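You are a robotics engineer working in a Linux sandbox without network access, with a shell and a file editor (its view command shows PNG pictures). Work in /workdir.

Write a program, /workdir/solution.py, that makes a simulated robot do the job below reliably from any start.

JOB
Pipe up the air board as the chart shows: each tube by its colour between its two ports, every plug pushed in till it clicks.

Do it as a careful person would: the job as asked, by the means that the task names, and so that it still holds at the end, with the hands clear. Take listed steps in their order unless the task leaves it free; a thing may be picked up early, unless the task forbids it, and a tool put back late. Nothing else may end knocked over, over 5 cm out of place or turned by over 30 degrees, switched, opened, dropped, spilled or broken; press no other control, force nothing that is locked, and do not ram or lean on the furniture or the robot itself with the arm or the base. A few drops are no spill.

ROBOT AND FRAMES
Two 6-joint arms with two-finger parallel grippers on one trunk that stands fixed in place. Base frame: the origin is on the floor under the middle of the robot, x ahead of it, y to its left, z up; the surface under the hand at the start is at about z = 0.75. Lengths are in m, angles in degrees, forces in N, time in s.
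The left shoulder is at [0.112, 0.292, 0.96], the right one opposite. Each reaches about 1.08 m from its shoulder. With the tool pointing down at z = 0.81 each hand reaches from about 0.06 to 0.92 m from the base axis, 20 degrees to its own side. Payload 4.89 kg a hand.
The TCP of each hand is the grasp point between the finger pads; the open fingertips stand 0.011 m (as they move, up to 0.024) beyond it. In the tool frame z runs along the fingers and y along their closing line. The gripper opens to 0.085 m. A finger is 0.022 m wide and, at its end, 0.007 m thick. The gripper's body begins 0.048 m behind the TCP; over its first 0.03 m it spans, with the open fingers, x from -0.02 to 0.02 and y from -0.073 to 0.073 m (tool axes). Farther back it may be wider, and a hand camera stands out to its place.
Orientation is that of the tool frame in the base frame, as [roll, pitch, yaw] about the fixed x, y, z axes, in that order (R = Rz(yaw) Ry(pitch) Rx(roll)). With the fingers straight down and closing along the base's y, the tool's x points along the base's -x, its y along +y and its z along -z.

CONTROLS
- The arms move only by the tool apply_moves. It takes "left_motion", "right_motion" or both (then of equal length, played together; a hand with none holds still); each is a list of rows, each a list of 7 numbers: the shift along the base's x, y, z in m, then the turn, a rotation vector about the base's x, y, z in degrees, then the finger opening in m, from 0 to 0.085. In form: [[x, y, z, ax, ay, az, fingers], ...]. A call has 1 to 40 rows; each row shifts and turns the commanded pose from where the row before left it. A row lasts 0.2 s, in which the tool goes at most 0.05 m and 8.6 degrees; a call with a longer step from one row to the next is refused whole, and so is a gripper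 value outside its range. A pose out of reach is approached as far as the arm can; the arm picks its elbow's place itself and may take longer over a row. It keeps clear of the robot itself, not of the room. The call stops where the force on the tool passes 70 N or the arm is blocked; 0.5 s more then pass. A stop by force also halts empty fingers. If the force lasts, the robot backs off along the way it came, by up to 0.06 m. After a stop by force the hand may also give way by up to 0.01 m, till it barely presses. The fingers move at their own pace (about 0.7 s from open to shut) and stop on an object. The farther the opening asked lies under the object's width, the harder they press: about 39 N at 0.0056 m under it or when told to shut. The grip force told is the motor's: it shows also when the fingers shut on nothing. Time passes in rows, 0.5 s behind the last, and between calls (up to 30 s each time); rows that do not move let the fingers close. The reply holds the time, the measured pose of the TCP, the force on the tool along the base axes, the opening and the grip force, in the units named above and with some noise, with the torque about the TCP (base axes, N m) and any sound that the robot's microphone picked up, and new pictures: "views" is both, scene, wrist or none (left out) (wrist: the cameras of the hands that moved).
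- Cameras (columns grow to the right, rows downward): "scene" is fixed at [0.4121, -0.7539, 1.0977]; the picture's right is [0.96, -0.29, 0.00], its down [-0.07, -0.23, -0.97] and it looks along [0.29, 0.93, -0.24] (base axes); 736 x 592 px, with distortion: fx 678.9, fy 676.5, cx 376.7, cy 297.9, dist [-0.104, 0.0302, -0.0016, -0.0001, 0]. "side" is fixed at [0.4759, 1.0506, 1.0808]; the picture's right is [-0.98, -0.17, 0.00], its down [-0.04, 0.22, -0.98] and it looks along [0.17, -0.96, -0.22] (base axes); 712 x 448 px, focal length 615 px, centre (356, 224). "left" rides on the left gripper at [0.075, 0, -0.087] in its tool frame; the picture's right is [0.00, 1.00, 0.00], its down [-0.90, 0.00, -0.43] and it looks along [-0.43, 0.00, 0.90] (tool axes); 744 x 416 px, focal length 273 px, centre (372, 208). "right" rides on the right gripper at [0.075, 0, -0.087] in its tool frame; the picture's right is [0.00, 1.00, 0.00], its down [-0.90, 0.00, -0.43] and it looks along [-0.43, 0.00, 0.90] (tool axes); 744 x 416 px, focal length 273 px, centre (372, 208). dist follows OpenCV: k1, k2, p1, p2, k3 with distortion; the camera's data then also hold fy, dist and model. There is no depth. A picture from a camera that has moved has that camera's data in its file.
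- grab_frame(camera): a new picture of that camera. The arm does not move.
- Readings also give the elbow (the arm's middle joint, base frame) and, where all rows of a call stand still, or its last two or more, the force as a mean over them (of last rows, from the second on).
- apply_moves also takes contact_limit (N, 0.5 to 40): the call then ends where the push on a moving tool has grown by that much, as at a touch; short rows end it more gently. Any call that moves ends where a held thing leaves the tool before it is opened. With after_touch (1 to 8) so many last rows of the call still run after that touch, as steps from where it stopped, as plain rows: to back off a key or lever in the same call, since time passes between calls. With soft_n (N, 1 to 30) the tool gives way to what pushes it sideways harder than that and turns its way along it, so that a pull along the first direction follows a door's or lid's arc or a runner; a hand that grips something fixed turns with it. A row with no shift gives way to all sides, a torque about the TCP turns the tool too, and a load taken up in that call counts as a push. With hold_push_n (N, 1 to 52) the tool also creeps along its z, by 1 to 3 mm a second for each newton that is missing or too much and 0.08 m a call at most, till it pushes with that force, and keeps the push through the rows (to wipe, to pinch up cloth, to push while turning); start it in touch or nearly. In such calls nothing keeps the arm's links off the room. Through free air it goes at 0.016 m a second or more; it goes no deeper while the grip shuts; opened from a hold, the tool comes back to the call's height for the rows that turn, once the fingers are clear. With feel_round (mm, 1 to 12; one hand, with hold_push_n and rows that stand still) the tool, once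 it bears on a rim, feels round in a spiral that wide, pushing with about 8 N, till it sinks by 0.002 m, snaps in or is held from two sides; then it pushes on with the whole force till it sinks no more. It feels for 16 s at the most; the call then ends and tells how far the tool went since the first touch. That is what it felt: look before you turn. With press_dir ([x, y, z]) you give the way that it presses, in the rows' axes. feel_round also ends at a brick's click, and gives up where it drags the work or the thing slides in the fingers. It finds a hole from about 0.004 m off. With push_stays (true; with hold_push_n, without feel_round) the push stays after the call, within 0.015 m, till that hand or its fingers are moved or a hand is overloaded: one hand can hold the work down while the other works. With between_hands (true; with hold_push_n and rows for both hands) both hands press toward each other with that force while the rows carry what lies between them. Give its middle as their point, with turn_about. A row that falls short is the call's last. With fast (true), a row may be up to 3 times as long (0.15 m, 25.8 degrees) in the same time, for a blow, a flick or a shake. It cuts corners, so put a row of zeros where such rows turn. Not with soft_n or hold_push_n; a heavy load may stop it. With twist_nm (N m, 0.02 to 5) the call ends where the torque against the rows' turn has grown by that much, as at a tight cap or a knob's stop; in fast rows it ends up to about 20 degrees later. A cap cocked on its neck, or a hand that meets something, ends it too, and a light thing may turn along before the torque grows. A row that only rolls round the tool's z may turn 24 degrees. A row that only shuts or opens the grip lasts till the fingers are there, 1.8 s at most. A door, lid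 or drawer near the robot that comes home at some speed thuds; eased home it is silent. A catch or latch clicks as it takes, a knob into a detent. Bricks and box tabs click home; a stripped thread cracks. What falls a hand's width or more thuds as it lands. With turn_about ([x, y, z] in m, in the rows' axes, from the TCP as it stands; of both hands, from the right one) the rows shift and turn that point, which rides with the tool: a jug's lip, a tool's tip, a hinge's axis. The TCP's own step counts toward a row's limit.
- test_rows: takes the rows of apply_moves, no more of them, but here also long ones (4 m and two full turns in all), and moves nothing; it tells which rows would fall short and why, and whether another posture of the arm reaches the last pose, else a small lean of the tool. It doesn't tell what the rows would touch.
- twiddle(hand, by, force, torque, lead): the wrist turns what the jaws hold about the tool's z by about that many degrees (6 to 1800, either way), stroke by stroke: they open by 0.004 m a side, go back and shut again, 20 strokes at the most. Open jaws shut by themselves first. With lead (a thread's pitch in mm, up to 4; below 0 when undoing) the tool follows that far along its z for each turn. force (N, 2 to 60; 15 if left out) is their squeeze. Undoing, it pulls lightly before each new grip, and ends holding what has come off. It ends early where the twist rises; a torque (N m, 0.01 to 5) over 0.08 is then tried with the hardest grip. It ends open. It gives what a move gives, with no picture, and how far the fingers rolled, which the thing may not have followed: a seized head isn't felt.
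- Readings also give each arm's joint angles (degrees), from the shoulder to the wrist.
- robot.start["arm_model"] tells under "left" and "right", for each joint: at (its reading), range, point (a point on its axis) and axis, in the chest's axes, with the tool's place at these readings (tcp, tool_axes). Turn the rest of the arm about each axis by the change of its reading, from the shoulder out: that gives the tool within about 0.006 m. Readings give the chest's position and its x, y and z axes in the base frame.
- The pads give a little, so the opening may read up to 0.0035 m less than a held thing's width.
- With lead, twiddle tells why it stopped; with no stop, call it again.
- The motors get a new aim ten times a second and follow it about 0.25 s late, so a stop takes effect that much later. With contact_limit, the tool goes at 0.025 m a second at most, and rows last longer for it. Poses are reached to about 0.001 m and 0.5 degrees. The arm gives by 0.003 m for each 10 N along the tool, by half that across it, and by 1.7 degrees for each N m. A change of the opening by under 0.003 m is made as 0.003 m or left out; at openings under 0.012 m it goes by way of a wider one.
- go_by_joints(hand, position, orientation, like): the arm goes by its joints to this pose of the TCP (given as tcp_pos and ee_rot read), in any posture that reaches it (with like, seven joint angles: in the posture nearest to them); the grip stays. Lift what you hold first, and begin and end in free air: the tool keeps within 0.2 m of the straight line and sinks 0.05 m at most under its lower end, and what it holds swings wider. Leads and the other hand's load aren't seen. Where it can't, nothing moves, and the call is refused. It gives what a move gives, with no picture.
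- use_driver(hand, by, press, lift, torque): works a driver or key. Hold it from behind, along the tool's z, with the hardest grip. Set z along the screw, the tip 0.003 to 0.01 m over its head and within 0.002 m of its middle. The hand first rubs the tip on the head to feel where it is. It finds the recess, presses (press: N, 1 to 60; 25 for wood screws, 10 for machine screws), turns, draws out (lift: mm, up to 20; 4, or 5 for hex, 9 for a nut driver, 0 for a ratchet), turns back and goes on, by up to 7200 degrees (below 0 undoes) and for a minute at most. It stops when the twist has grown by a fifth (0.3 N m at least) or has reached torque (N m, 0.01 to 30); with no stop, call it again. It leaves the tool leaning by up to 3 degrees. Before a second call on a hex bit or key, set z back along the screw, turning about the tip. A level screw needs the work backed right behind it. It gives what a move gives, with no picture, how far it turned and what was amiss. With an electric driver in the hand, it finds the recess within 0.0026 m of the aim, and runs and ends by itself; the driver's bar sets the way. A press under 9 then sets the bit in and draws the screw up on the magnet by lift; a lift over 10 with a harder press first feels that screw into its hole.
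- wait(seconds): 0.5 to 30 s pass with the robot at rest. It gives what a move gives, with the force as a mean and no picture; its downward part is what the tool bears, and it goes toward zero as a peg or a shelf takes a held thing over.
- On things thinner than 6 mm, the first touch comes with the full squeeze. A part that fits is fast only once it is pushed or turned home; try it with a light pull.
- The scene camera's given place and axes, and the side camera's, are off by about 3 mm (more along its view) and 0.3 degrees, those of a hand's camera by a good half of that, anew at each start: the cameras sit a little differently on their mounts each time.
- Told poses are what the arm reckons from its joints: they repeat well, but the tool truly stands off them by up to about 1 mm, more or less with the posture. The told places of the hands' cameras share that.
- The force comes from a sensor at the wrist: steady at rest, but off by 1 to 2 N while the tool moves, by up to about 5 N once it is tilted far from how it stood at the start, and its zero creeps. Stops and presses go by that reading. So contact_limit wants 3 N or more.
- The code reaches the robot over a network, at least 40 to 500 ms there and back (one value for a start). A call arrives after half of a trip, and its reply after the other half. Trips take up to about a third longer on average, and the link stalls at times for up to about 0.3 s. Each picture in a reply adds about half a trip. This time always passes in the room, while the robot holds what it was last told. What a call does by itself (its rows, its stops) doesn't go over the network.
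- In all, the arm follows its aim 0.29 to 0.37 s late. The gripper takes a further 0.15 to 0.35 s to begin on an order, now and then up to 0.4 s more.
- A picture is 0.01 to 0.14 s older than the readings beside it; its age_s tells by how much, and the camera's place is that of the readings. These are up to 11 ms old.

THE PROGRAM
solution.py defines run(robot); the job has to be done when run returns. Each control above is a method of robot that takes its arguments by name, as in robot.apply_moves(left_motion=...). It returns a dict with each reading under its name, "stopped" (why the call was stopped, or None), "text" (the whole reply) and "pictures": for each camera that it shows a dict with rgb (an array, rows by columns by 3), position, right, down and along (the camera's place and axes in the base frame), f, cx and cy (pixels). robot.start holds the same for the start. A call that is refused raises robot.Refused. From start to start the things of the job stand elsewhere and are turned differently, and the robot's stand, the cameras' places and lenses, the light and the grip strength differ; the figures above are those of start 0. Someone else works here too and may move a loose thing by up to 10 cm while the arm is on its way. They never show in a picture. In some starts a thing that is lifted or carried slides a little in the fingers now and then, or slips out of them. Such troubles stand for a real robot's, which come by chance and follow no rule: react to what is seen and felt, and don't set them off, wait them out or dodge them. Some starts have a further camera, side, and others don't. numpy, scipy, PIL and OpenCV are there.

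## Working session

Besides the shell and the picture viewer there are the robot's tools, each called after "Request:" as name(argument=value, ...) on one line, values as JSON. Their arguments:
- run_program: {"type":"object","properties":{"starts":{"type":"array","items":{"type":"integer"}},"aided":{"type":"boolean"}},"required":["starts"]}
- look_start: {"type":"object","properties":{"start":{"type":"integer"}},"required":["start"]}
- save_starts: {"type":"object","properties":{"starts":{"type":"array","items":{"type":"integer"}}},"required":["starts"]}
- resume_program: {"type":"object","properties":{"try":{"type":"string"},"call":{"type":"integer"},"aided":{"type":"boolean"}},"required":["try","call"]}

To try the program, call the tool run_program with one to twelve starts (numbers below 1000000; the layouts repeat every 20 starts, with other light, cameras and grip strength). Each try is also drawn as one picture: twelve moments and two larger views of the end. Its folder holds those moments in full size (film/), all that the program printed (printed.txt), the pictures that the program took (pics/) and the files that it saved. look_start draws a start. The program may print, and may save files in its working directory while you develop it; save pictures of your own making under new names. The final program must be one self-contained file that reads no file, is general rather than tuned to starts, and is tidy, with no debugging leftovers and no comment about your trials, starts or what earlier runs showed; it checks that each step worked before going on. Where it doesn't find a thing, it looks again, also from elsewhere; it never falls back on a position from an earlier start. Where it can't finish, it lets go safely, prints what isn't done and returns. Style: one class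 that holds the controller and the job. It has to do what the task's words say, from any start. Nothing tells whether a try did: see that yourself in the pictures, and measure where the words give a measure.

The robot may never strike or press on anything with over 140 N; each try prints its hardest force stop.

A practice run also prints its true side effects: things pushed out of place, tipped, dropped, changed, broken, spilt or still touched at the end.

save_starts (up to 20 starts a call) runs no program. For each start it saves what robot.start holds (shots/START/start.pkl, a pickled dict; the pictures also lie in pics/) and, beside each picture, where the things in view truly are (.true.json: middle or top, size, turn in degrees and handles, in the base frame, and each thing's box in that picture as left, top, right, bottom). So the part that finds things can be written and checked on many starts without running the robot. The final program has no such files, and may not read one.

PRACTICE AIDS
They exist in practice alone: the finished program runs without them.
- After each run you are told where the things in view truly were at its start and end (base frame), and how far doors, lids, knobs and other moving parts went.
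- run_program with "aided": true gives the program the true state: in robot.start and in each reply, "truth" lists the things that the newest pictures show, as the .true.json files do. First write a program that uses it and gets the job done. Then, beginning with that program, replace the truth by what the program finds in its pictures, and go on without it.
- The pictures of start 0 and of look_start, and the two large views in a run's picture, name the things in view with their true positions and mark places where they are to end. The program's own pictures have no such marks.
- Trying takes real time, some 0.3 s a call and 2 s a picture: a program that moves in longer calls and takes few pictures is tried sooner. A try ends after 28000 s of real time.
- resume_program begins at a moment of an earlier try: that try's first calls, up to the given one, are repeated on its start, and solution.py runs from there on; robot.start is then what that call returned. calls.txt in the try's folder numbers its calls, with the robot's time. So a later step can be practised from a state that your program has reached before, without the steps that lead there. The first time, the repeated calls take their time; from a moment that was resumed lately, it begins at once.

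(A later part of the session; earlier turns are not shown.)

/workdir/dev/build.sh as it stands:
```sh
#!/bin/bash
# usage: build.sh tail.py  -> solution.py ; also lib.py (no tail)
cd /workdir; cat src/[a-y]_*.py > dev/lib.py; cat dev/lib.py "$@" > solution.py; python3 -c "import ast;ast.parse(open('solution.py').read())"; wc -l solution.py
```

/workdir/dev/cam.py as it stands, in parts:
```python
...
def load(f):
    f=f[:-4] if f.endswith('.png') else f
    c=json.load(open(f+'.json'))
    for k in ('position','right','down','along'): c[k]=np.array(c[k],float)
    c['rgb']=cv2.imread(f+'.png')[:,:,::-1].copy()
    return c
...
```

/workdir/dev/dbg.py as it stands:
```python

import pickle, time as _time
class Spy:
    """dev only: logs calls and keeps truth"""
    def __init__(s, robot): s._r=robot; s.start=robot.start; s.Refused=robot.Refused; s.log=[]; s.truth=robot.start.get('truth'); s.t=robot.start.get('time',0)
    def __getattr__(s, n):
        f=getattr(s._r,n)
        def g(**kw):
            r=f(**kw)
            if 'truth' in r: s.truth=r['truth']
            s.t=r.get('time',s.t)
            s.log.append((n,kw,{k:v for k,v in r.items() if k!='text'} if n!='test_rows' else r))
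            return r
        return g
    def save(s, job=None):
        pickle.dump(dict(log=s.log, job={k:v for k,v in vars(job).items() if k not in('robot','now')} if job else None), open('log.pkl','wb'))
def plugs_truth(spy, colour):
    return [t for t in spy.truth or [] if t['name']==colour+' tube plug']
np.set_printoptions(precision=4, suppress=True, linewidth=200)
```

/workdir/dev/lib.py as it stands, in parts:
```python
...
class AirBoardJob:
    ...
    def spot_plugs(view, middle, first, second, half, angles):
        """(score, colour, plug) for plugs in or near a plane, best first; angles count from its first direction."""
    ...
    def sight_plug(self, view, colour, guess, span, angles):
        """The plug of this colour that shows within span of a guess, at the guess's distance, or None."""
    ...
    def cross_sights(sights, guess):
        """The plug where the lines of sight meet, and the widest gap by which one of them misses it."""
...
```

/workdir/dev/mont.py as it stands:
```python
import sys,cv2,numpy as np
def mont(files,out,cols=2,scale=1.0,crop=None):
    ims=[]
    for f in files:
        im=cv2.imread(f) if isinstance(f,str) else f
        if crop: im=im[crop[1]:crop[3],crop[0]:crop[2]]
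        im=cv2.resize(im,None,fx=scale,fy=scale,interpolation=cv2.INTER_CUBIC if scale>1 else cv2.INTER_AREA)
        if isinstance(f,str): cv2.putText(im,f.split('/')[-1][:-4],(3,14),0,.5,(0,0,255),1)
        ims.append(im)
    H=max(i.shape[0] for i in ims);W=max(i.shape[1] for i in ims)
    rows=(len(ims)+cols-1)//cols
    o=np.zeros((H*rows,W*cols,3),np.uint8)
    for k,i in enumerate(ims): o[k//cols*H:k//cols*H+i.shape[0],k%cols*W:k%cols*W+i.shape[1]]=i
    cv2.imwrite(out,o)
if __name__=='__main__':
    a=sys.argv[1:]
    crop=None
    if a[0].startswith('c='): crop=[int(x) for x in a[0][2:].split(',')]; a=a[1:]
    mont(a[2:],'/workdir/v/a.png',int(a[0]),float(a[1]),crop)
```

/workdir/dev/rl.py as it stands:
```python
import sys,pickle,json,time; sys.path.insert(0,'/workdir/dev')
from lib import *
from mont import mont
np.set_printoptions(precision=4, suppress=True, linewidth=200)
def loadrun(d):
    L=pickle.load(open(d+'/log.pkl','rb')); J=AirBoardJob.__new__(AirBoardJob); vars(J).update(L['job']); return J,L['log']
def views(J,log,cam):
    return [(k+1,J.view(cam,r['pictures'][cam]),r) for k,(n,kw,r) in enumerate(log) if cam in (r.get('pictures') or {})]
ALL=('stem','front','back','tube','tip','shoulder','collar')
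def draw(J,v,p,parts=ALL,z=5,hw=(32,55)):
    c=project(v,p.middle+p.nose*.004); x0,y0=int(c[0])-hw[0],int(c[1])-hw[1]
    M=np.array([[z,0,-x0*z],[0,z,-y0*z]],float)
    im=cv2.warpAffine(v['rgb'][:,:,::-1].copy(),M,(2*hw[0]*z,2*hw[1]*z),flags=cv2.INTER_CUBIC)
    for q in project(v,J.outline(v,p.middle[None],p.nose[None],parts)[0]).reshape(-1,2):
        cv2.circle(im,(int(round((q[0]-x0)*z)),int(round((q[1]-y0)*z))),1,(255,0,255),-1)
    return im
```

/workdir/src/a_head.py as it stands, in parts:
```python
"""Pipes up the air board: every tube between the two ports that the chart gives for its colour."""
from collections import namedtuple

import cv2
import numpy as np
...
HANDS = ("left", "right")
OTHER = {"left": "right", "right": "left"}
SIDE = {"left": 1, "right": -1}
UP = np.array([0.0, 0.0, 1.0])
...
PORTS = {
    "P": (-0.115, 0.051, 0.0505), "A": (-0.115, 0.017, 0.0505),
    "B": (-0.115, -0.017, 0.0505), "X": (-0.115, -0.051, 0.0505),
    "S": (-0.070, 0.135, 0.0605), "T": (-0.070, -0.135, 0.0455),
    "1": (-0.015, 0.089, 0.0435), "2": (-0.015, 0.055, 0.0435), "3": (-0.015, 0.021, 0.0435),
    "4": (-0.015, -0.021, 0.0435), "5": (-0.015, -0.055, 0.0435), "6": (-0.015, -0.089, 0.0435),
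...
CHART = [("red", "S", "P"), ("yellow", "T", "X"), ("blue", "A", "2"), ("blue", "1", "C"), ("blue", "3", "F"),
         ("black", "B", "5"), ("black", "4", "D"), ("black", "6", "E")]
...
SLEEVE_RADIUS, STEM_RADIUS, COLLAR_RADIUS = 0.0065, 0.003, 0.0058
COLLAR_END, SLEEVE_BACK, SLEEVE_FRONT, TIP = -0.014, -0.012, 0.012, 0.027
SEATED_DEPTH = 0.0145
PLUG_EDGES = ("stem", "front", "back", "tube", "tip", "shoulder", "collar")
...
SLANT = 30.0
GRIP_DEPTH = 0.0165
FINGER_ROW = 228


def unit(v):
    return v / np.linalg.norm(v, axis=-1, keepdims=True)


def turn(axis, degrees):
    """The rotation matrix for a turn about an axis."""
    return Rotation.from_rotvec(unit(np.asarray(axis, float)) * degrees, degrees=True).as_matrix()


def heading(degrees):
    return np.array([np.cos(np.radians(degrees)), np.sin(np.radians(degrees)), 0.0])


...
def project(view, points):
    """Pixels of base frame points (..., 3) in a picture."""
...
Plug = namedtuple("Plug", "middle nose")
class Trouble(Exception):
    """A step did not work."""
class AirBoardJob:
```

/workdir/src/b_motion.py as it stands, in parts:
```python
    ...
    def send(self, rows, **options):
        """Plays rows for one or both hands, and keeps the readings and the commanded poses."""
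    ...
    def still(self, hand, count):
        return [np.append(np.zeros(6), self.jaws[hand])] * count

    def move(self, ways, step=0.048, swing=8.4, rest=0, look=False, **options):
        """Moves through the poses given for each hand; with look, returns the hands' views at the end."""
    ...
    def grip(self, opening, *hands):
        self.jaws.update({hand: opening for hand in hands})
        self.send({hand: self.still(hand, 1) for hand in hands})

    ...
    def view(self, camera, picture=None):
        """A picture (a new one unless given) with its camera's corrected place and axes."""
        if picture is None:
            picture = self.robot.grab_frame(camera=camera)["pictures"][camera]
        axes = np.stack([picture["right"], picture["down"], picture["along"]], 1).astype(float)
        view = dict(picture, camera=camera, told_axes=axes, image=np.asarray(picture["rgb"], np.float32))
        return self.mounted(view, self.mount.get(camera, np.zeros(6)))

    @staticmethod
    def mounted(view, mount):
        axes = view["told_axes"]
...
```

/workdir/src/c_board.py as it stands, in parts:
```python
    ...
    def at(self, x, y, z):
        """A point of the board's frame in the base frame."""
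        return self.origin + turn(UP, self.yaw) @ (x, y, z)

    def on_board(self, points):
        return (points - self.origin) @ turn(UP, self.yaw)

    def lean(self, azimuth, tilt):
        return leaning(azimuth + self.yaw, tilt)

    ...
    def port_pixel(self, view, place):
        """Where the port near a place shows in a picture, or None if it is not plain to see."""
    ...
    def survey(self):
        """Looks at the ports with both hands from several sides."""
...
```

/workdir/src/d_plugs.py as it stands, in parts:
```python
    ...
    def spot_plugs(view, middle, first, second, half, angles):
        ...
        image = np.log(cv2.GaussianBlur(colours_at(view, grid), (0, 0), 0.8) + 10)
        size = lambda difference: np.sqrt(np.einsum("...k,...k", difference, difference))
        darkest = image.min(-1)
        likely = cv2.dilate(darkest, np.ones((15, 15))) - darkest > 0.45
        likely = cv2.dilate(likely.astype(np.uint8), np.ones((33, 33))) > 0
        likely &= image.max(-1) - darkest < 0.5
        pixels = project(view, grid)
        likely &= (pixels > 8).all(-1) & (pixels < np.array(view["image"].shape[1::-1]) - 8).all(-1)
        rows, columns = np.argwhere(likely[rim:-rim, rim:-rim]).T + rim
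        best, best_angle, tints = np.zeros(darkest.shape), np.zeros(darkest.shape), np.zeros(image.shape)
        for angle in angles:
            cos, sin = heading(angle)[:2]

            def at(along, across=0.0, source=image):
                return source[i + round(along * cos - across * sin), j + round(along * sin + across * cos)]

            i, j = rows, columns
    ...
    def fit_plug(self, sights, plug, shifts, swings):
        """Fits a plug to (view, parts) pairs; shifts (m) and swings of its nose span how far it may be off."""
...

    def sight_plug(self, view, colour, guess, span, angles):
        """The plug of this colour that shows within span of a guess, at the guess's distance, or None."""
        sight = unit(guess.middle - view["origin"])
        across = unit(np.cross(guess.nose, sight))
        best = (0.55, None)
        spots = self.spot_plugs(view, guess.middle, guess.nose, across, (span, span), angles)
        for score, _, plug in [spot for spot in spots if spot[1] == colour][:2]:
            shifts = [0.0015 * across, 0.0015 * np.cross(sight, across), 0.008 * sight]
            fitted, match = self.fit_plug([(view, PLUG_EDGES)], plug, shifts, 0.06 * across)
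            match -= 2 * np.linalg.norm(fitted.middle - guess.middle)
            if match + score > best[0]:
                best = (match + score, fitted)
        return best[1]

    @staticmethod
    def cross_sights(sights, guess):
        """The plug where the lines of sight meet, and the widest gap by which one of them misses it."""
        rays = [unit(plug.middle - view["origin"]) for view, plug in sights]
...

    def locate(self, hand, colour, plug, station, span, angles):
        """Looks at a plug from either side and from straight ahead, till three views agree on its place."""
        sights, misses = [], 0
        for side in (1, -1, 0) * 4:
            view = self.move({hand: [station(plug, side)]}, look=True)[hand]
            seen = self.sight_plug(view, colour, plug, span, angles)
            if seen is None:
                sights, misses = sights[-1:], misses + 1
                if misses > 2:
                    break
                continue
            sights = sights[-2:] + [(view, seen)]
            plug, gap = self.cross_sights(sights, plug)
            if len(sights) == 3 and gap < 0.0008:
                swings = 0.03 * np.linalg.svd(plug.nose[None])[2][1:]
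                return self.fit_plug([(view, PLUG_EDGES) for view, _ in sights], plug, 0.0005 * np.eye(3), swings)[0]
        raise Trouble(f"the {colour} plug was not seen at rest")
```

```bash
cd /workdir && cat > dev/t6.py <<'EOF'
from rl import *
ims=[]
for st,B,col in ((5,'right','blue'),(9,'left','yellow'),(13,'right','blue')):
    J,log=loadrun(f'runs/006_start{st}'); V=views(J,log,B); s=-SIDE[B]
    P0=Plug(J.at(-.26,-s*.07,.085),unit(np.array([0,-s*.25,-1]))); S=[]
    for k,v,r in V[-5:-1]:
        tr=[t for t in r['truth'] if t['name']==col+' tube plug' and .8<t['centre'][2]<.9][0]
        p=J.sight_plug(v,col,P0,.05,range(-24,25,6))
        if p is None:
            ac=unit(np.cross(P0.nose,P0.middle-v['origin']))
            print('miss',tr['centre'],P0,[(a,b) for a,b,c in J.spot_plugs(v,P0.middle,P0.nose,ac,(.05,.05),range(-24,25,6))]); ims.append(draw(J,v,P0,z=2,hw=(90,90))); continue
        S=S[-2:]+[(v,p)]
        P0,gap=J.cross_sights(S,P0)
        print(st,r['time'],tr['centre'],(P0.middle+P0.nose*.0065-tr['centre'])*1000,round(np.degrees(np.arccos(-P0.nose[2])),1),tr['tilt'],round(gap*1000,2))
mont(ims,'v/a.png',4)
EOF
python3 dev/t6.py
```

```text
5 23.4 [0.396, -0.197, 0.843] [ 4.1239  1.1563 -3.5772] 22.8 24 0.0
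miss [0.375, -0.175, 0.824] Plug(middle=array([ 0.3991, -0.1935,  0.8454]), nose=array([ 0.1505, -0.3566, -0.9221])) [(np.float64(0.4557535946369171), 'black'), (np.float64(0.18981364369392395), 'black'), (np.float64(0.1771669089794159), 'black'), (np.float64(0.13990344107151031), 'black'), (np.float64(0.11894183605909348), 'blue'), (np.float64(0.11138563603162766), 'black')]
5 28.1 [0.372, -0.174, 0.823] [ -1.2417 -41.6776  49.17  ] 29.5 14 0.48
miss [0.372, -0.174, 0.823] Plug(middle=array([ 0.3706, -0.2125,  0.8778]), nose=array([ 0.0291, -0.4908, -0.8708])) [(np.float64(0.6578419804573059), 'black'), (np.float64(0.430688738822937), 'black'), (np.float64(0.38532519340515137), 'black'), (np.float64(0.3681715726852417), 'black'), (np.float64(0.26035162806510925), 'black'), (np.float64(0.23227013647556305), 'black'), (np.float64(0.21785618364810944), 'black'), (np.float64(0.19497638940811157), 'black'), (np.float64(0.08638916909694672), 'black')]
9 28.8 [0.361, 0.147, 0.83] [-1.9695 -2.3443 -3.6367] 15.0 14 0.0
9 32.1 [0.363, 0.147, 0.829] [-0.3334  1.5993  3.4936] 14.8 14 0.05
9 34.6 [0.363, 0.147, 0.829] [0.1891 1.6336 3.4504] 14.8 14 0.85
9 36.5 [0.363, 0.147, 0.829] [ 1.1386 -0.3429  0.8471] 14.2 14 0.15
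13 24.4 [0.445, -0.145, 0.844] [ 4.2929 -0.3881 -2.9921] 24.1 23 0.0
13 27.2 [0.426, -0.125, 0.826] [ 12.4505 -26.1774  28.0281] 31.3 15 2.16
13 29.2 [0.421, -0.123, 0.825] [  8.7311 -29.4649  30.2678] 31.8 14 12.26
13 30.5 [0.421, -0.123, 0.825] [-1.3105 -1.0746 -6.3777] 21.3 14 1.75
```

View /workdir/v/a.png

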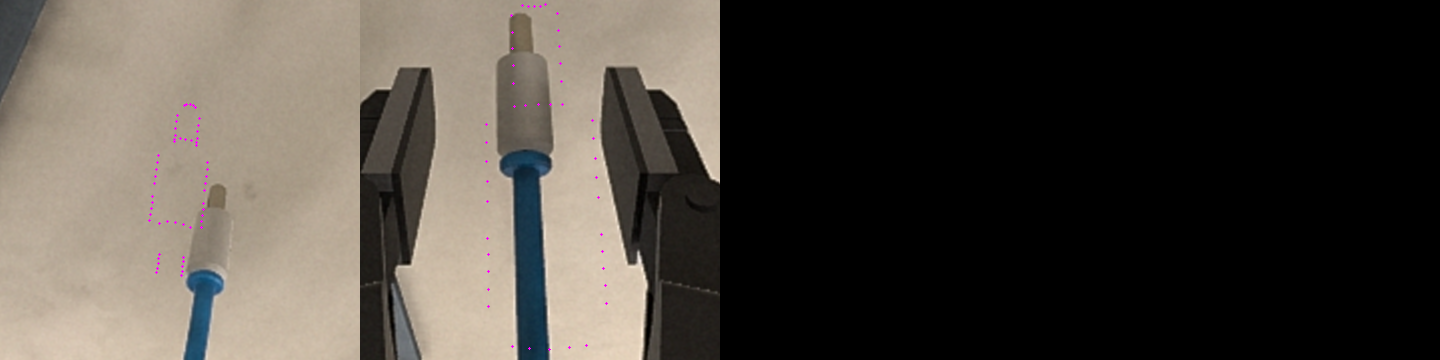

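```bash
cd /workdir && python3 - <<'EOF'
d=open('src/d_plugs.py').read()
a=d.index('    def sight_plug'); b=d.index('    @staticmethod\n    def cross_sights')
d=d[:a]+'''    def sight_plug(self, view, colour, guess, span, angles):
        """The plug of this colour that shows within span of a guess, or None."""
        sight = unit(guess.middle - view["origin"])
        across = unit(np.cross(guess.nose, sight))
        spots = [spot for farther in (-0.6 * span, 0, 0.7 * span)
                 for spot in self.spot_plugs(view, guess.middle + farther * sight, guess.nose, across, (span, span), angles)
                 if spot[1] == colour]
        best = (0.75, None)
        for score, _, plug in sorted(spots, key=lambda spot: -spot[0])[:4]:
            shifts = [0.0015 * across, 0.0015 * np.cross(sight, across), 0.008 * sight]
            fitted, match = self.fit_plug([(view, PLUG_EDGES)], plug, shifts, 0.06 * across)
            match += 0.5 * score - 3 * np.linalg.norm(fitted.middle - guess.middle)
            if match > best[0]:
                best = (match, fitted)
        return best[1]

'''+d[b:]
a=d.index('    def locate')
d=d[:a]+'''    def locate(self, hand, colour, guess, station, span, angles):
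        """Looks at a plug from either side and from straight ahead, till three views agree on its place."""
        plug, sights, misses, last = guess, [], 0, None
        sides = cycle((1, -1, 0))
        side = next(sides)
        for _ in range(24):
            view = self.move({hand: [station(plug, side)]}, look=True)[hand] if last is None else self.glance(hand)
            seen = self.sight_plug(view, colour, plug, span, angles)
            if seen is None:
                plug, sights, misses, last, side = guess, [], misses + 1, None, next(sides)
                if misses > 2:
                    break
                continue
            if not sights and self.held:
                pixel = project(view, seen.middle)
                moving, last = last is None or np.linalg.norm(pixel - last) > 1.2, pixel
                if moving:
                    continue
            sights, last, side = sights + [(view, seen)], None, next(sides)
            plug, gap = self.cross_sights(sights, plug)
            if gap > 0.0012 or np.linalg.norm(plug.middle - seen.middle) > 0.03:
                plug, sights = Plug(seen.middle, guess.nose), []
            elif len(sights) == 3:
                swings = 0.03 * np.linalg.svd(plug.nose[None])[2][1:]
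                return self.fit_plug([(view, PLUG_EDGES) for view, _ in sights], plug, 0.0005 * np.eye(3), swings)[0]
        raise Trouble(f"the {colour} plug was not seen at rest")
'''
d=d.replace('''        rows, columns = np.argwhere(likely''','''        likely &= (pixels[..., 1] < FINGER_ROW) | (np.abs(pixels[..., 0] - view["cx"]) < 700 * view["opening"])
        rows, columns = np.argwhere(likely''')
open('src/d_plugs.py','w').write(d)
h=open('src/a_head.py').read()
h=h.replace("from collections import namedtuple\n","from collections import namedtuple\nfrom itertools import cycle\n")
open('src/a_head.py','w').write(h)
m=open('src/b_motion.py').read()
m=m.replace('''        view = dict(picture, camera=camera, told_axes=axes, image=np.asarray(picture["rgb"], np.float32))
''','''        view = dict(picture, camera=camera, told_axes=axes, image=np.asarray(picture["rgb"], np.float32),
                    opening=self.now.get(f"{camera}_gripper_width"))
''')
m=m.replace('''    @staticmethod
    def mounted''','''    def glance(self, hand):
        """A hand's view after a moment at rest."""
        return self.view(hand, self.send({hand: self.still(hand, 2)}, views="wrist")["pictures"].get(hand))

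    @staticmethod
    def mounted''')
open('src/b_motion.py','w').write(m)
EOF
cat > src/e_take.py <<'EOF'

    # -------------------------------------------------------- getting a tube

    def holds(self, hand):
        return self.jaws[hand] == 0 and 0.0095 < self.now[f"{hand}_gripper_width"] < 0.0145

    def held_plug(self, hand):
        place, axes = self.pose(hand)
        return Plug(place + axes @ self.held[hand].middle, axes @ self.held[hand].nose)

    def slant(self, hand):
        """The angle between the fingers and the plug that they hold."""
        return np.degrees(np.arctan2(self.held[hand].nose[0], self.held[hand].nose[2]))

    def upright(self, hand, tip, azimuth):
        """The pose that stands the held plug on its tip at a point, with the wrist toward an azimuth."""
        axes = self.lean(azimuth, self.slant(hand))
        return tip - axes @ (self.held[hand].middle + TIP * self.held[hand].nose), axes

    @staticmethod
    def grasp_pose(plug, closing, slant, depth):
        """The pose that has a plug this far beyond the TCP, at a slant to the fingers."""
        y = unit(closing - (closing @ plug.nose) * plug.nose)
        z = turn(y, -slant) @ plug.nose
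        return plug.middle - depth * z, np.stack([np.cross(y, z), y, z], 1)

    def close_on(self, hand, plug):
        """Shuts the fingers on a plug and notes where it sits between them."""
        self.grip(0.0, hand)
        if not self.holds(hand):
            raise Trouble(f"the {hand} hand shut on no plug")
        place, axes = self.pose(hand)
        self.held[hand] = Plug((plug.middle - place) @ axes * (1, 0, 1), unit(plug.nose @ axes * (1, 0, 1)))

    def lookout(self, hand, x=-0.11, y=0.26, z=0.17):
        return self.at(x, SIDE[hand] * y, z), self.lean(180, 0)

    def find_tube(self, colour):
        """A loose plug of this colour, and the hand that is to pick it up."""
        self.jaws.update({hand: 0.026 for hand in HANDS})
        for place in LOOKOUTS:
            views = self.move({hand: [self.lookout(hand, *place)] for hand in HANDS}, look=True)
            for hand, view in views.items():
                middle = self.at(place[0] - 0.03, SIDE[hand] * place[1], SLEEVE_RADIUS)
                spots = self.spot_plugs(view, middle, heading(0), heading(90), (0.13, 0.2), range(0, 360, 10))
                for score, seen, plug in spots:
                    if seen == colour and score > 0.2:
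                        return hand, plug
        raise Trouble(f"no loose {colour} tube was found")

    def pick(self, hand, colour, plug):
        """Picks a lying plug up from above."""
        def station(plug, side):
            level = Plug(plug.middle, unit(plug.nose * (1, 1, 0)))
            place, axes = self.grasp_pose(level, np.cross(level.nose, UP), 90, 0.085 if side else 0.065)
            return place + 0.045 * side * SIDE[hand] * axes[:, 1], axes

        plug = self.locate(hand, colour, plug, station, 0.02, range(-12, 13, 6))
        closing = np.cross(plug.nose, UP)
        self.move({hand: [self.grasp_pose(plug, closing, 90, 0.034)]})
        if self.move({hand: [self.grasp_pose(plug, closing, 90, 0.014)]}, step=0.004, contact_limit=4)["stopped"]:
            place, axes = self.pose(hand)
            self.move({hand: [(place + 0.0012 * UP, axes)]})
        self.close_on(hand, plug)

    def showing(self, hand):
        """The pose in which a hand lets the tube hang toward the other hand, and where its free plug then is."""
        side = SIDE[hand]
        if self.slant(hand) > 60:
            pose = self.at(HANDOVER_X, side * 0.06, 0.29), self.lean(180 - side * 90, self.slant(hand) - 70)
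            middle, tilt = self.at(HANDOVER_X, -side * 0.08, 0.08), 8
        else:
            pose = self.at(HANDOVER_X, side * 0.09, 0.22), self.lean(180 - side * 90, self.slant(hand) - 25)
            middle, tilt = self.at(HANDOVER_X, -side * 0.084, 0.072), 14
        return pose, Plug(middle, turn(heading(self.yaw), -side * tilt) @ -UP)

    def take(self, hand, colour, plug):
        """Takes the plug that hangs from the other hand."""
        azimuth = 180 - SIDE[hand] * 90

        def station(plug, side):
            axes = self.lean(azimuth - SIDE[hand] * side * 35, 20)
            return plug.middle - 0.09 * axes[:, 2], axes

        self.jaws[hand] = 0.04
        plug = self.locate(hand, colour, plug, station, 0.05, range(-24, 25, 6))
        closing = self.lean(azimuth, 0)[:, 1]
        self.move({hand: [self.grasp_pose(plug, closing, SLANT, depth) for depth in (0.06, GRIP_DEPTH)]}, step=0.025)
        self.close_on(hand, plug)

    def gather(self, colour):
        picker, plug = self.find_tube(colour)
        taker, side = OTHER[picker], SIDE[picker]
        self.pick(picker, colour, plug)
        place, axes = self.pose(picker)
        pose, hanging = self.showing(picker)
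        y = self.on_board(place)[1]
        away = self.at(HANDOVER_X, -side * 0.22, 0.2), self.lean(180 + side * 55, 20)
        self.move({picker: [(place + 0.04 * UP, axes), (self.at(-0.2, y, 0.22), axes), (self.at(-0.3, y, 0.29), axes),
                            (self.at(-0.3, side * 0.17, 0.29), self.lean(180 - side * 45, 10)), pose],
                   taker: [self.aim[taker], away]})
        self.take(taker, colour, hanging)
        pose, hanging = self.showing(taker)
        axes = self.lean(180 - side * 90, 45)
        low = hanging.middle + 0.02 * UP - axes @ self.held[picker].middle, axes
        self.move({taker: [pose], picker: [low]}, step=0.03)
        self.grip(0.04, picker)
        del self.held[picker]
        self.move({picker: [(low[0] - 0.07 * axes[:, 2], axes)]})
        self.take(picker, colour, hanging)
EOF
python3 - <<'EOF'
h=open('/workdir/src/a_head.py').read()
h=h.replace("FINGER_ROW = 228\n","""FINGER_ROW = 228

HANDOVER_X = -0.27
LOOKOUTS = ((-0.11, 0.26, 0.17),)
""")
open('/workdir/src/a_head.py','w').write(h)
EOF
cat > dev/e6.py <<'EOF'
def run(robot):
    spy=Spy(robot); J=AirBoardJob(spy)
    try:
        J.survey()
        col={0:'red',1:'blue',2:'black',3:'yellow'}[int(round(J.origin[1]/.05-.2))%4]
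        def tr(): return [((np.array(t['centre'])-J.origin).round(3).tolist(),t['tilt']) for t in plugs_truth(spy,col) if t['centre'][2]>.77]
        for name in ('locate','close_on'):
            def wrap(f,name=name):
                def g(*a):
                    r=f(*a); p=r or J.held_plug(a[0]); print(round(spy.t),name,a[0],J.on_board(p.middle+.0065*p.nose).round(4),round(np.degrees(np.arccos(-p.nose[2]))),tr()); return r
                return g
            setattr(J,name,wrap(getattr(J,name)))
        print(col); J.gather(col)
        J.move({h:[J.upright(h,J.at(-.24,SIDE[h]*.06,.1),180-SIDE[h]*60)] for h in HANDS},look=True)
        print(round(spy.t),[J.on_board(J.held_plug(h).middle-.0065*UP) for h in HANDS],tr())
    finally: spy.save(J)
EOF
dev/build.sh dev/dbg.py dev/e6.py; sed -i 's/vars(job).items() if k not in(/vars(job).items() if not callable(v) and k not in(/' dev/dbg.py; dev/build.sh dev/dbg.py dev/e6.py
sed -i "s/vars(J).update(L\['job'\]); return/vars(J).update(L['job']); J.now={}; return/; s/return \[(k+1,J.view(cam,r\['pictures'\]\[cam\]),r)/return [(k+1,dict(J.view(cam,r['pictures'][cam]),opening=r.get(cam+'_gripper_width',.04)),r)/" dev/rl.py; python3 dev/t6.py
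```

```text
636 solution.py
636 solution.py
5 23.4 [0.396, -0.197, 0.843] [-3.364  -2.9821  6.4941] 22.8 24 0.0
5 26.1 [0.375, -0.175, 0.824] [ 15.5276 -23.848   29.3672] 24.0 14 3.08
5 28.1 [0.372, -0.174, 0.823] [ 10.6575 -25.8192  31.4135] 23.6 14 11.24
5 29.4 [0.372, -0.174, 0.823] [ 0.2663  2.7795 -3.5535] 13.7 14 1.29
9 28.8 [0.361, 0.147, 0.83] [-1.9695 -2.3443 -3.6367] 15.0 14 0.0
9 32.1 [0.363, 0.147, 0.829] [-0.3363  1.5992  3.4848] 14.8 14 0.04
9 34.6 [0.363, 0.147, 0.829] [0.1854 1.635  3.4436] 14.8 14 0.84
9 36.5 [0.363, 0.147, 0.829] [ 1.1641 -0.3904  0.7703] 14.2 14 0.18
13 24.4 [0.445, -0.145, 0.844] [-4.9544 -5.6522  9.2615] 23.8 23 0.0
13 27.2 [0.426, -0.125, 0.826] [ 14.4649 -23.1402  28.0435] 25.6 15 2.76
13 29.2 [0.421, -0.123, 0.825] [ 11.1821 -26.1496  30.2006] 25.1 14 11.79
13 30.5 [0.421, -0.123, 0.825] [ 0.7055  3.8072 -5.9104] 13.5 14 1.93Traceback (most recent call last):
  File "/workdir/dev/t6.py", line 15, in <module>
    mont(ims,'v/a.png',4)
    ~~~~^^^^^^^^^^^^^^^^^
  File "/workdir/dev/mont.py", line 10, in mont
    H=max(i.shape[0] for i in ims);W=max(i.shape[1] for i in ims)
ValueError: max() iterable argument is empty
```

Request:
run_program(starts=[1,9,13,0], aided=true)

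```text
start 1: the program crashed; ended at 63 s after 29 calls; force stops 0; side effects: air red a is still touched; air red b is still touched; picture: runs/007_start1/film.png
truly, at the start (base frame, m): red air tube middle [0.625, 0.213, 0.763]; red tube plug middle [0.479, 0.213, 0.765], turned -90.0 degrees; red tube plug middle [0.771, 0.213, 0.765], turned -90.0 degrees; yellow air tube middle [0.625, -0.273, 0.763]; yellow tube plug middle [0.479, -0.273, 0.765], turned -90.0 degrees; yellow tube plug middle [0.771, -0.273, 0.765], turned -90.0 degrees; blue air tube middle [0.625, -0.193, 0.763]; blue tube plug middle [0.479, -0.193, 0.765], turned -90.0 degrees; blue tube plug middle [0.771, -0.193, 0.765], turned -90.0 degrees; blue air tube middle [0.625, 0.293, 0.763]; blue tube plug middle [0.479, 0.293, 0.765], turned -90.0 degrees; blue tube plug middle [0.771, 0.293, 0.765], turned -90.0 degrees; blue air tube middle [0.625, 0.333, 0.763]; blue tube plug middle [0.479, 0.333, 0.765], turned -90.0 degrees; blue tube plug middle [0.771, 0.333, 0.765], turned -90.0 degrees; black air tube middle [0.625, -0.233, 0.763]
truly, at the end (base frame, m): red air tube middle [0.386, 0.011, 0.955]; red tube plug middle [0.384, 0.069, 0.88], turned -129.0 degrees; red tube plug middle [0.386, -0.048, 0.88], turned 174.0 degrees; yellow air tube middle [0.625, -0.273, 0.763]; yellow tube plug middle [0.48, -0.273, 0.765], turned -90.0 degrees; yellow tube plug middle [0.77, -0.273, 0.765], turned -90.0 degrees; blue air tube middle [0.625, -0.193, 0.763]; blue tube plug middle [0.48, -0.193, 0.765], turned -90.0 degrees; blue tube plug middle [0.77, -0.193, 0.765], turned -90.0 degrees; blue air tube middle [0.625, 0.293, 0.763]; blue tube plug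 middle [0.48, 0.293, 0.765], turned -90.0 degrees; blue tube plug middle [0.77, 0.293, 0.765], turned -90.0 degrees; blue air tube middle [0.625, 0.333, 0.763]; blue tube plug middle [0.48, 0.333, 0.765], turned -90.0 degrees; blue tube plug middle [0.77, 0.333, 0.765], turned -90.0 degrees; black air tube middle [0.625, -0.233, 0.763]
red
17 locate left [-0.1463  0.2031  0.0052] 87 []
22 close_on left [-0.1463  0.203   0.0052] 87 []
39 locate right [-0.2703 -0.0885  0.0673] 7 [([-0.271, 0.057, 0.268], 73), ([-0.268, -0.088, 0.066], 8)]
43 close_on right [-0.2695 -0.0885  0.0673] 7 [([-0.271, 0.057, 0.268], 73), ([-0.269, -0.088, 0.066], 8)]
57 locate left [-0.27    0.0749  0.0737] 14 [([-0.269, 0.074, 0.074], 14), ([-0.269, -0.092, 0.198], 25)]
60 close_on left [-0.2715  0.0749  0.0737] 14 [([-0.271, 0.074, 0.074], 14), ([-0.269, -0.092, 0.198], 25)]
63 [array([-0.2412,  0.0595,  0.1204]), array([-0.2388, -0.0595,  0.1216])] [([-0.24, 0.058, 0.121], 1), ([-0.238, -0.059, 0.121], 0)]
Traceback (most recent call last):
  File "solution.py", line 636, in run
    finally: spy.save(J)
             ~~~~~~~~^^^
  File "solution.py", line 617, in save
    pickle.dump(dict(log=s.log, job={k:v for k,v in vars(job).items() if not callable(v) and k not in('robot','now')} if job else None), open('log.pkl','wb'))
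    ~~~~~~~~~~~^^^^^^^^^^^^^^^^^^^^^^^^^^^^^^^^^^^^^^^^^^^^^^^^^^^^^^^^^^^^^^^^^^^^^^^^^^^^^^^^^^^^^^^^^^^^^^^^^^^^^^^^^^^^^^^^^^^^^^^^^^^^^^^^^^^^^^^^^^^^^^^
_pickle.PicklingError: Can't pickle <class '<run_path>.Plug'>: import of module '<run_path>' failed

start 9: the program crashed; ended at 74 s after 28 calls; force stops 0; side effects: air blue a is still touched; air blue b is still touched; picture: runs/007_start9/film.png
truly, at the start (base frame, m): red air tube middle [0.625, 0.263, 0.763]; red tube plug middle [0.479, 0.263, 0.765], turned -90.0 degrees; red tube plug middle [0.771, 0.263, 0.765], turned -90.0 degrees; yellow air tube middle [0.625, -0.223, 0.763]; yellow tube plug middle [0.479, -0.223, 0.765], turned -90.0 degrees; yellow tube plug middle [0.771, -0.223, 0.765], turned -90.0 degrees; blue air tube middle [0.625, -0.143, 0.763]; blue tube plug middle [0.479, -0.143, 0.765], turned -90.0 degrees; blue tube plug middle [0.771, -0.143, 0.765], turned -90.0 degrees; blue air tube middle [0.625, 0.343, 0.763]; blue tube plug middle [0.479, 0.343, 0.765], turned -90.0 degrees; blue tube plug middle [0.771, 0.343, 0.765], turned -90.0 degrees; blue air tube middle [0.625, 0.383, 0.763]; blue tube plug middle [0.479, 0.383, 0.765], turned -90.0 degrees; blue tube plug middle [0.771, 0.383, 0.765], turned -90.0 degrees; black air tube middle [0.625, -0.183, 0.763]
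truly, at the end (base frame, m): red air tube middle [0.625, 0.263, 0.763]; red tube plug middle [0.48, 0.263, 0.765], turned -90.0 degrees; red tube plug middle [0.77, 0.263, 0.765], turned -90.0 degrees; yellow air tube middle [0.625, -0.223, 0.763]; yellow tube plug middle [0.48, -0.223, 0.765], turned -90.0 degrees; yellow tube plug middle [0.77, -0.223, 0.765], turned -90.0 degrees; blue air tube middle [0.625, -0.143, 0.763]; blue tube plug middle [0.48, -0.143, 0.765], turned -90.0 degrees; blue tube plug middle [0.77, -0.143, 0.765], turned -90.0 degrees; blue air tube middle [0.625, 0.343, 0.763]; blue tube plug middle [0.48, 0.343, 0.765], turned -90.0 degrees; blue tube plug middle [0.77, 0.343, 0.765], turned -90.0 degrees; blue air tube middle [0.387, 0.06, 0.954]; blue tube plug middle [0.386, 0.12, 0.879], turned -129.0 degrees; blue tube plug middle [0.385, 0.0, 0.881], turned 173.0 degrees; black air tube middle [0.625, -0.183, 0.763]
blue
20 locate left [-0.1465  0.3228  0.0058] 89 []
28 close_on left [-0.1465  0.3224  0.0058] 89 []
45 locate right [-0.2683 -0.0842  0.0705] 7 [([-0.27, 0.06, 0.27], 71), ([-0.269, -0.086, 0.07], 7)]
49 close_on right [-0.2692 -0.0842  0.0706] 7 [([-0.27, 0.06, 0.27], 71), ([-0.27, -0.086, 0.07], 8)]
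66 locate left [-0.2682  0.0729  0.0734] 14 [([-0.269, 0.073, 0.073], 14), ([-0.271, -0.093, 0.198], 25)]
71 close_on left [-0.2679  0.0729  0.0734] 14 [([-0.268, 0.073, 0.073], 14), ([-0.271, -0.093, 0.198], 25)]
73 [array([-0.2393,  0.0599,  0.119 ]), array([-0.24  , -0.0604,  0.1216])] [([-0.24, 0.059, 0.119], 1), ([-0.241, -0.061, 0.121], 1)]
Traceback (most recent call last):
  File "solution.py", line 636, in run
    finally: spy.save(J)
             ~~~~~~~~^^^
  File "solution.py", line 617, in save
    pickle.dump(dict(log=s.log, job={k:v for k,v in vars(job).items() if not callable(v) and k not in('robot','now')} if job else None), open('log.pkl','wb'))
    ~~~~~~~~~~~^^^^^^^^^^^^^^^^^^^^^^^^^^^^^^^^^^^^^^^^^^^^^^^^^^^^^^^^^^^^^^^^^^^^^^^^^^^^^^^^^^^^^^^^^^^^^^^^^^^^^^^^^^^^^^^^^^^^^^^^^^^^^^^^^^^^^^^^^^^^^^^
_pickle.PicklingError: Can't pickle <class '<run_path>.Plug'>: import of module '<run_path>' failed

start 13: the program crashed; ended at 62 s after 28 calls; force stops 0; side effects: air yellow a is still touched; air yellow b is still touched; picture: runs/007_start13/film.png
truly, at the start (base frame, m): red air tube middle [0.675, 0.163, 0.763]; red tube plug middle [0.529, 0.163, 0.765], turned -90.0 degrees; red tube plug middle [0.821, 0.163, 0.765], turned -90.0 degrees; yellow air tube middle [0.675, -0.323, 0.763]; yellow tube plug middle [0.529, -0.323, 0.765], turned -90.0 degrees; yellow tube plug middle [0.821, -0.323, 0.765], turned -90.0 degrees; blue air tube middle [0.675, -0.243, 0.763]; blue tube plug middle [0.529, -0.243, 0.765], turned -90.0 degrees; blue tube plug middle [0.821, -0.243, 0.765], turned -90.0 degrees; blue air tube middle [0.675, 0.243, 0.763]; blue tube plug middle [0.529, 0.243, 0.765], turned -90.0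 degrees; blue tube plug middle [0.821, 0.243, 0.765], turned -90.0 degrees; blue air tube middle [0.675, 0.283, 0.763]; blue tube plug middle [0.529, 0.283, 0.765], turned -90.0 degrees; blue tube plug middle [0.821, 0.283, 0.765], turned -90.0 degrees; black air tube middle [0.675, -0.283, 0.763]
truly, at the end (base frame, m): red air tube middle [0.675, 0.163, 0.763]; red tube plug middle [0.53, 0.163, 0.765], turned -90.0 degrees; red tube plug middle [0.82, 0.163, 0.765], turned -90.0 degrees; yellow air tube middle [0.437, -0.041, 0.955]; yellow tube plug middle [0.434, -0.1, 0.879], turned -7.0 degrees; yellow tube plug middle [0.436, 0.018, 0.881], turned 51.0 degrees; blue air tube middle [0.675, -0.243, 0.763]; blue tube plug middle [0.53, -0.243, 0.765], turned -90.0 degrees; blue tube plug middle [0.82, -0.243, 0.765], turned -90.0 degrees; blue air tube middle [0.675, 0.243, 0.763]; blue tube plug middle [0.53, 0.243, 0.765], turned -90.0 degrees; blue tube plug middle [0.82, 0.243, 0.765], turned -90.0 degrees; blue air tube middle [0.675, 0.283, 0.763]; blue tube plug middle [0.53, 0.283, 0.765], turned -90.0 degrees; blue tube plug middle [0.82, 0.283, 0.765], turned -90.0 degrees; black air tube middle [0.675, -0.283, 0.763]
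yellow
17 locate right [-0.1457 -0.2833  0.0054] 88 []
23 close_on right [-0.1457 -0.2838  0.0054] 88 []
38 locate left [-0.2664  0.0913  0.0708] 9 [([-0.27, -0.059, 0.269], 72), ([-0.266, 0.091, 0.07], 9)]
42 close_on left [-0.2658  0.0913  0.0709] 9 [([-0.27, -0.059, 0.269], 72), ([-0.266, 0.091, 0.07], 9)]
56 locate right [-0.2744 -0.0731  0.0729] 13 [([-0.274, -0.073, 0.072], 14), ([-0.27, 0.091, 0.197], 25)]
59 close_on right [-0.275  -0.0731  0.0729] 13 [([-0.275, -0.073, 0.072], 14), ([-0.27, 0.091, 0.197], 25)]
62 [array([-0.2394,  0.0585,  0.122 ]), array([-0.2406, -0.0596,  0.1202])] [([-0.241, -0.06, 0.119], 1), ([-0.239, 0.058, 0.121], 0)]
Traceback (most recent call last):
  File "solution.py", line 636, in run
    finally: spy.save(J)
             ~~~~~~~~^^^
  File "solution.py", line 617, in save
    pickle.dump(dict(log=s.log, job={k:v for k,v in vars(job).items() if not callable(v) and k not in('robot','now')} if job else None), open('log.pkl','wb'))
    ~~~~~~~~~~~^^^^^^^^^^^^^^^^^^^^^^^^^^^^^^^^^^^^^^^^^^^^^^^^^^^^^^^^^^^^^^^^^^^^^^^^^^^^^^^^^^^^^^^^^^^^^^^^^^^^^^^^^^^^^^^^^^^^^^^^^^^^^^^^^^^^^^^^^^^^^^^
_pickle.PicklingError: Can't pickle <class '<run_path>.Plug'>: import of module '<run_path>' failed

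start 0: the program crashed; ended at 65 s after 28 calls; force stops 0; side effects: air black a is still touched; air black b is still touched; picture: runs/007_start0/film.png
truly, at the start (base frame, m): red air tube middle [0.725, 0.313, 0.763]; red tube plug middle [0.579, 0.313, 0.765], turned -90.0 degrees; red tube plug middle [0.871, 0.313, 0.765], turned -90.0 degrees; yellow air tube middle [0.725, -0.173, 0.763]; yellow tube plug middle [0.579, -0.173, 0.765], turned -90.0 degrees; yellow tube plug middle [0.871, -0.173, 0.765], turned -90.0 degrees; blue air tube middle [0.725, -0.093, 0.763]; blue tube plug middle [0.579, -0.093, 0.765], turned -90.0 degrees; blue tube plug middle [0.871, -0.093, 0.765], turned -90.0 degrees; blue air tube middle [0.725, 0.393, 0.763]; blue tube plug middle [0.579, 0.393, 0.765], turned -90.0 degrees; blue tube plug middle [0.871, 0.393, 0.765], turned -90.0 degrees; blue air tube middle [0.725, 0.433, 0.763]; blue tube plug middle [0.579, 0.433, 0.765], turned -90.0 degrees; blue tube plug middle [0.871, 0.433, 0.765], turned -90.0 degrees; black air tube middle [0.725, -0.133, 0.763]
truly, at the end (base frame, m): red air tube middle [0.725, 0.313, 0.763]; red tube plug middle [0.579, 0.313, 0.765], turned -90.0 degrees; red tube plug middle [0.87, 0.313, 0.765], turned -90.0 degrees; yellow air tube middle [0.725, -0.173, 0.763]; yellow tube plug middle [0.579, -0.173, 0.765], turned -90.0 degrees; yellow tube plug middle [0.87, -0.173, 0.765], turned -90.0 degrees; blue air tube middle [0.725, -0.093, 0.763]; blue tube plug middle [0.579, -0.093, 0.765], turned -90.0 degrees; blue tube plug middle [0.87, -0.093, 0.765], turned -90.0 degrees; blue air tube middle [0.725, 0.393, 0.763]; blue tube plug middle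 [0.579, 0.393, 0.765], turned -90.0 degrees; blue tube plug middle [0.87, 0.393, 0.765], turned -90.0 degrees; blue air tube middle [0.725, 0.433, 0.763]; blue tube plug middle [0.579, 0.433, 0.765], turned -90.0 degrees; blue tube plug middle [0.87, 0.433, 0.765], turned -90.0 degrees; black air tube middle [0.725, -0.133, 0.763]
black
18 locate left [-0.1459  0.2432  0.0052] 89 []
24 close_on left [-0.1459  0.2433  0.0052] 89 []
40 locate right [-0.2715 -0.0882  0.0707] 8 []
44 close_on right [-0.2712 -0.0882  0.0707] 8 []
59 locate left [-0.2704  0.0666  0.0685] 11 []
62 close_on left [-0.2704  0.0666  0.0685] 11 []
65 [array([-0.2401,  0.0605,  0.1205]), array([-0.2394, -0.0599,  0.1207])] []
Traceback (most recent call last):
  File "solution.py", line 636, in run
    finally: spy.save(J)
             ~~~~~~~~^^^
  File "solution.py", line 617, in save
    pickle.dump(dict(log=s.log, job={k:v for k,v in vars(job).items() if not callable(v) and k not in('robot','now')} if job else None), open('log.pkl','wb'))
    ~~~~~~~~~~~^^^^^^^^^^^^^^^^^^^^^^^^^^^^^^^^^^^^^^^^^^^^^^^^^^^^^^^^^^^^^^^^^^^^^^^^^^^^^^^^^^^^^^^^^^^^^^^^^^^^^^^^^^^^^^^^^^^^^^^^^^^^^^^^^^^^^^^^^^^^^^^
_pickle.PicklingError: Can't pickle <class '<run_path>.Plug'>: import of module '<run_path>' failed
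```

```bash
cd /workdir
cat > src/f_connect.py <<'EOF'

    # ----------------------------------------------------- plugging a tube in

    @staticmethod
    def azimuth(name):
        """Where the wrist leans at a port: outward at the board's sides, else toward the robot."""
        x, y, _ = PORTS[name]
        return 180 - 90 * np.sign(y) if x > 0 or abs(y) > 0.1 else 180

    def plan(self, ends):
        """For each end, the farther first: its hand, its port, and where that hand waits with which azimuth."""
        first, second = sorted(ends, key=lambda name: -PORTS[name][0])
        (x, y, z), (x2, y2, z2) = PORTS[first], PORTS[second]
        beside = "left" if y > 0 else "right"
        if self.azimuth(first) == 180:
            hand, wait = OTHER[beside], (self.at(x - 0.05, y + SIDE[beside] * 0.16, z + 0.05), 180 - SIDE[beside] * 80)
        else:
            hand, wait = beside, (self.at(min(x2, x - 0.1), y2, z2 + 0.035), self.azimuth(second))
        return (hand, first, self.at(x, y, z + 0.035), self.azimuth(first)), (OTHER[hand], second, *wait)

    def carry(self, plan):
        """Carries the tube, high over those that are in, to where the hands wait over the board."""
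        ways = {}
        for hand, _, tip, azimuth in plan:
            start, facing = self.at(HANDOVER_X + 0.02, SIDE[hand] * 0.075, 0.17), 180 - SIDE[hand] * 80
            high = self.at(*self.on_board(tip)[:2], CARRY_HEIGHT)
            halfway = (start + high) / 2 * (1, 1, 0) + high * UP
            ways[hand] = [self.upright(hand, point, lean) for point, lean in
                          ((start, facing), (halfway, (facing + azimuth) / 2), (high, azimuth), (tip, azimuth))]
        self.move(ways, step=0.035)

    def tip(self, hand):
        plug = self.held_plug(hand)
        return plug.middle + TIP * plug.nose

    def seat(self, hand, name):
        """Finds the port's hole with the held plug and pushes the plug in till it clicks."""
        port, azimuth = self.ports[name], self.azimuth(name)
        view = self.move({hand: [self.upright(hand, port + 0.012 * UP, azimuth)]}, step=0.02, look=True)[hand]
        ahead, across = heading(azimuth + self.yaw + 180), heading(azimuth + self.yaw + 90)
        plug = self.held_plug(hand)
        sight = unit(self.tip(hand) - view["origin"])
        normal = np.cross(sight, across)
        seen, match = self.fit_plug([(view, ("stem", "tip", "shoulder"))], plug, [0.0007 * across, 0.001 * normal], [])
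        pixel = self.port_pixel(view, port)
        off = np.zeros(3)
        if pixel is not None:
            ray = unit(view["axes"] @ np.append((pixel + 0.5 - (view["cx"], view["cy"])) / view["f"], 1))
            off = view["origin"] + ray * ((port - view["origin"]) @ ray) - port
        self.note(name, hand, "plug", np.array([across, normal]) @ (seen.middle - plug.middle) * 1000, round(match, 2),
                  "port", None if pixel is None else np.array([across, normal]) @ off * 1000)
        port = port + across * (across @ (off - seen.middle + plug.middle))
        for along, sideways in PROBES:
            aim = port + 0.001 * (along * ahead + sideways * across)
            self.move({hand: [self.upright(hand, aim + 0.004 * UP, azimuth)]}, step=0.01)
            reply = self.move({hand: [self.upright(hand, aim - 0.008 * UP, azimuth)]}, step=0.0015, contact_limit=7)
            depth = (port - self.tip(hand))[2]
            self.note("  probe", along, sideways, round(depth * 1000, 1), reply[f"{hand}_wrist_force"], bool(reply["stopped"]))
            if depth > 0.0045:
                break
            self.move({hand: [self.upright(hand, aim + 0.004 * UP, azimuth)]}, step=0.01)
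        else:
            raise Trouble(f"the hole of port {name} was not found")
        reply = self.move({hand: [self.upright(hand, aim - (SEATED_DEPTH + 0.009) * UP, azimuth)]}, step=0.0015, contact_limit=22)
        self.note("  push", round((port - self.tip(hand))[2] * 1000, 1), reply[f"{hand}_wrist_force"], reply["stopped"], reply.get("heard"))
        if "snap" not in self.sounds[-1]:
            raise Trouble(f"the plug did not click into port {name}")

    def leave(self, hand):
        """Lets go of a seated plug and draws the fingers off its tube."""
        self.grip(0.021, hand)
        del self.held[hand]
        place, axes = self.pose(hand)
        back = place - 0.075 * axes[:, 2]
        x, y, _ = self.on_board(back - 0.02 * axes[:, 2])
        self.move({hand: [(back, axes)]}, step=0.02)
        self.move({hand: [(self.at(x, y, CLEAR_HEIGHT), axes), self.lookout(hand, z=CLEAR_HEIGHT)]})

    def connect(self, ends):
        plan = self.plan(ends)
        self.carry(plan)
        (hand, first, _, _), (other, second, waiting, facing) = plan
        self.seat(hand, first)
        self.leave(hand)
        over = self.ports[second] + 0.045 * UP
        self.move({other: [self.upright(other, (waiting + over) / 2 - 0.02 * heading(self.yaw) * (facing != self.azimuth(second)), (facing + self.azimuth(second)) / 2),
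                           self.upright(other, over, self.azimuth(second))]}, step=0.03)
        self.seat(other, second)
        self.leave(other)

    def work(self):
        self.survey()
        for colour, *ends in sorted(CHART, key=lambda link: min((-PORTS[name][0], abs(PORTS[name][1])) for name in link[1:])):
            self.note("==", colour, ends)
            self.gather(colour)
            self.connect(ends)
EOF
python3 - <<'EOF'
h=open('/workdir/src/a_head.py').read()
h=h.replace("HANDOVER_X = -0.27\n","""HANDOVER_X = -0.27
CARRY_HEIGHT, CLEAR_HEIGHT = 0.19, 0.24
PROBES = sorted(((along, sideways) for along in np.arange(-4.5, 5, 1.5) for sideways in (-1.5, 0, 1.5)),
                key=lambda probe: np.hypot(probe[0], 2.2 * probe[1]))
""")
open('/workdir/src/a_head.py','w').write(h)
EOF
cat > dev/dbg.py <<'EOF'

import pickle, copy, time as _time
def plain(v):
    if isinstance(v, tuple): return tuple(plain(x) for x in v)
    if isinstance(v, dict): return {k: plain(x) for k, x in v.items()}
    if isinstance(v, list): return [plain(x) for x in v]
    return v
def state(job): return copy.deepcopy({k: plain(v) for k, v in vars(job).items() if not callable(v) and k not in ('robot', 'now', 'sounds')})
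class Spy:
    """dev only: logs calls and keeps truth"""
    def __init__(s, robot): s._r=robot; s.start=robot.start; s.Refused=robot.Refused; s.log=[]; s.states=[]; s.job=None; s.truth=robot.start.get('truth'); s.t=robot.start.get('time',0); s.notes=open('notes.txt','w')
    def __getattr__(s, n):
        f=getattr(s._r,n)
        def g(**kw):
            s.states.append(state(s.job) if s.job else None)
            r=f(**kw)
            if 'truth' in r: s.truth=r['truth']
            s.t=r.get('time',s.t)
            q={k:v for k,v in r.items() if k!='text'}
            if q.get('pictures'): q['pictures']={c:dict(p,rgb=cv2.imencode('.png',np.asarray(p['rgb']))[1]) for c,p in q['pictures'].items()}
            s.log.append((n,kw,q))
            if r.get('heard') and 'snap' not in str(r['heard']): s.note('HEARD',r['heard'])
            if r.get('stopped') and 'contact_limit' not in kw: s.note('STOPPED',r['stopped'])
            return r
        return g
    def note(s,*a): print(len(s.log),round(s.t),*a,file=s.notes,flush=True)
    def save(s, job=None):
        pickle.dump(dict(log=s.log, states=s.states, job=state(job) if job else None), open('log.pkl','wb'))
def plugs_truth(spy, colour):
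    return [t for t in spy.truth or [] if t['name']==colour+' tube plug']
np.set_printoptions(precision=2, suppress=True, linewidth=200)
EOF
cat > dev/e7.py <<'EOF'
def run(robot):
    spy=Spy(robot); J=AirBoardJob(spy); spy.job=J; J.note=spy.note
    try: J.work()
    except Trouble as e: print(e); spy.note('END',e)
    finally:
        J.view('scene'); spy.save(J)
EOF
python3 - <<'EOF'
r=open('/workdir/dev/rl.py').read()
a=r.index('def loadrun'); b=r.index('ALL=')
r=r[:a]+'''def revive(st):
    J=AirBoardJob.__new__(AirBoardJob); vars(J).update(st); J.now={}; J.held={h:Plug(*p) for h,p in J.held.items()}; return J
def loadrun(d):
    L=pickle.load(open(d+'/log.pkl','rb')); J=revive(L['job']); J.states=L.get('states'); return J,L['log']
def getview(J,r,cam):
    p=r['pictures'][cam]
    if p['rgb'].ndim<3: p=dict(p,rgb=cv2.imdecode(p['rgb'],1))
    return dict(J.view(cam,p),opening=r.get(cam+'_gripper_width',.04))
def views(J,log,cam):
    return [(k+1,getview(J,r,cam),r) for k,(n,kw,r) in enumerate(log) if cam in (r.get('pictures') or {})]
def atcall(J,log,k):
    """job state just after call k (1-based), with its reply"""
    K=revive(J.states[k-1]); K.now=log[k-1][2]; return K,log[k-1][2]
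'''+r[b:]
open('/workdir/dev/rl.py','w').write(r)
EOF
dev/build.sh dev/dbg.py dev/e7.py
```

```text
737 solution.py
```

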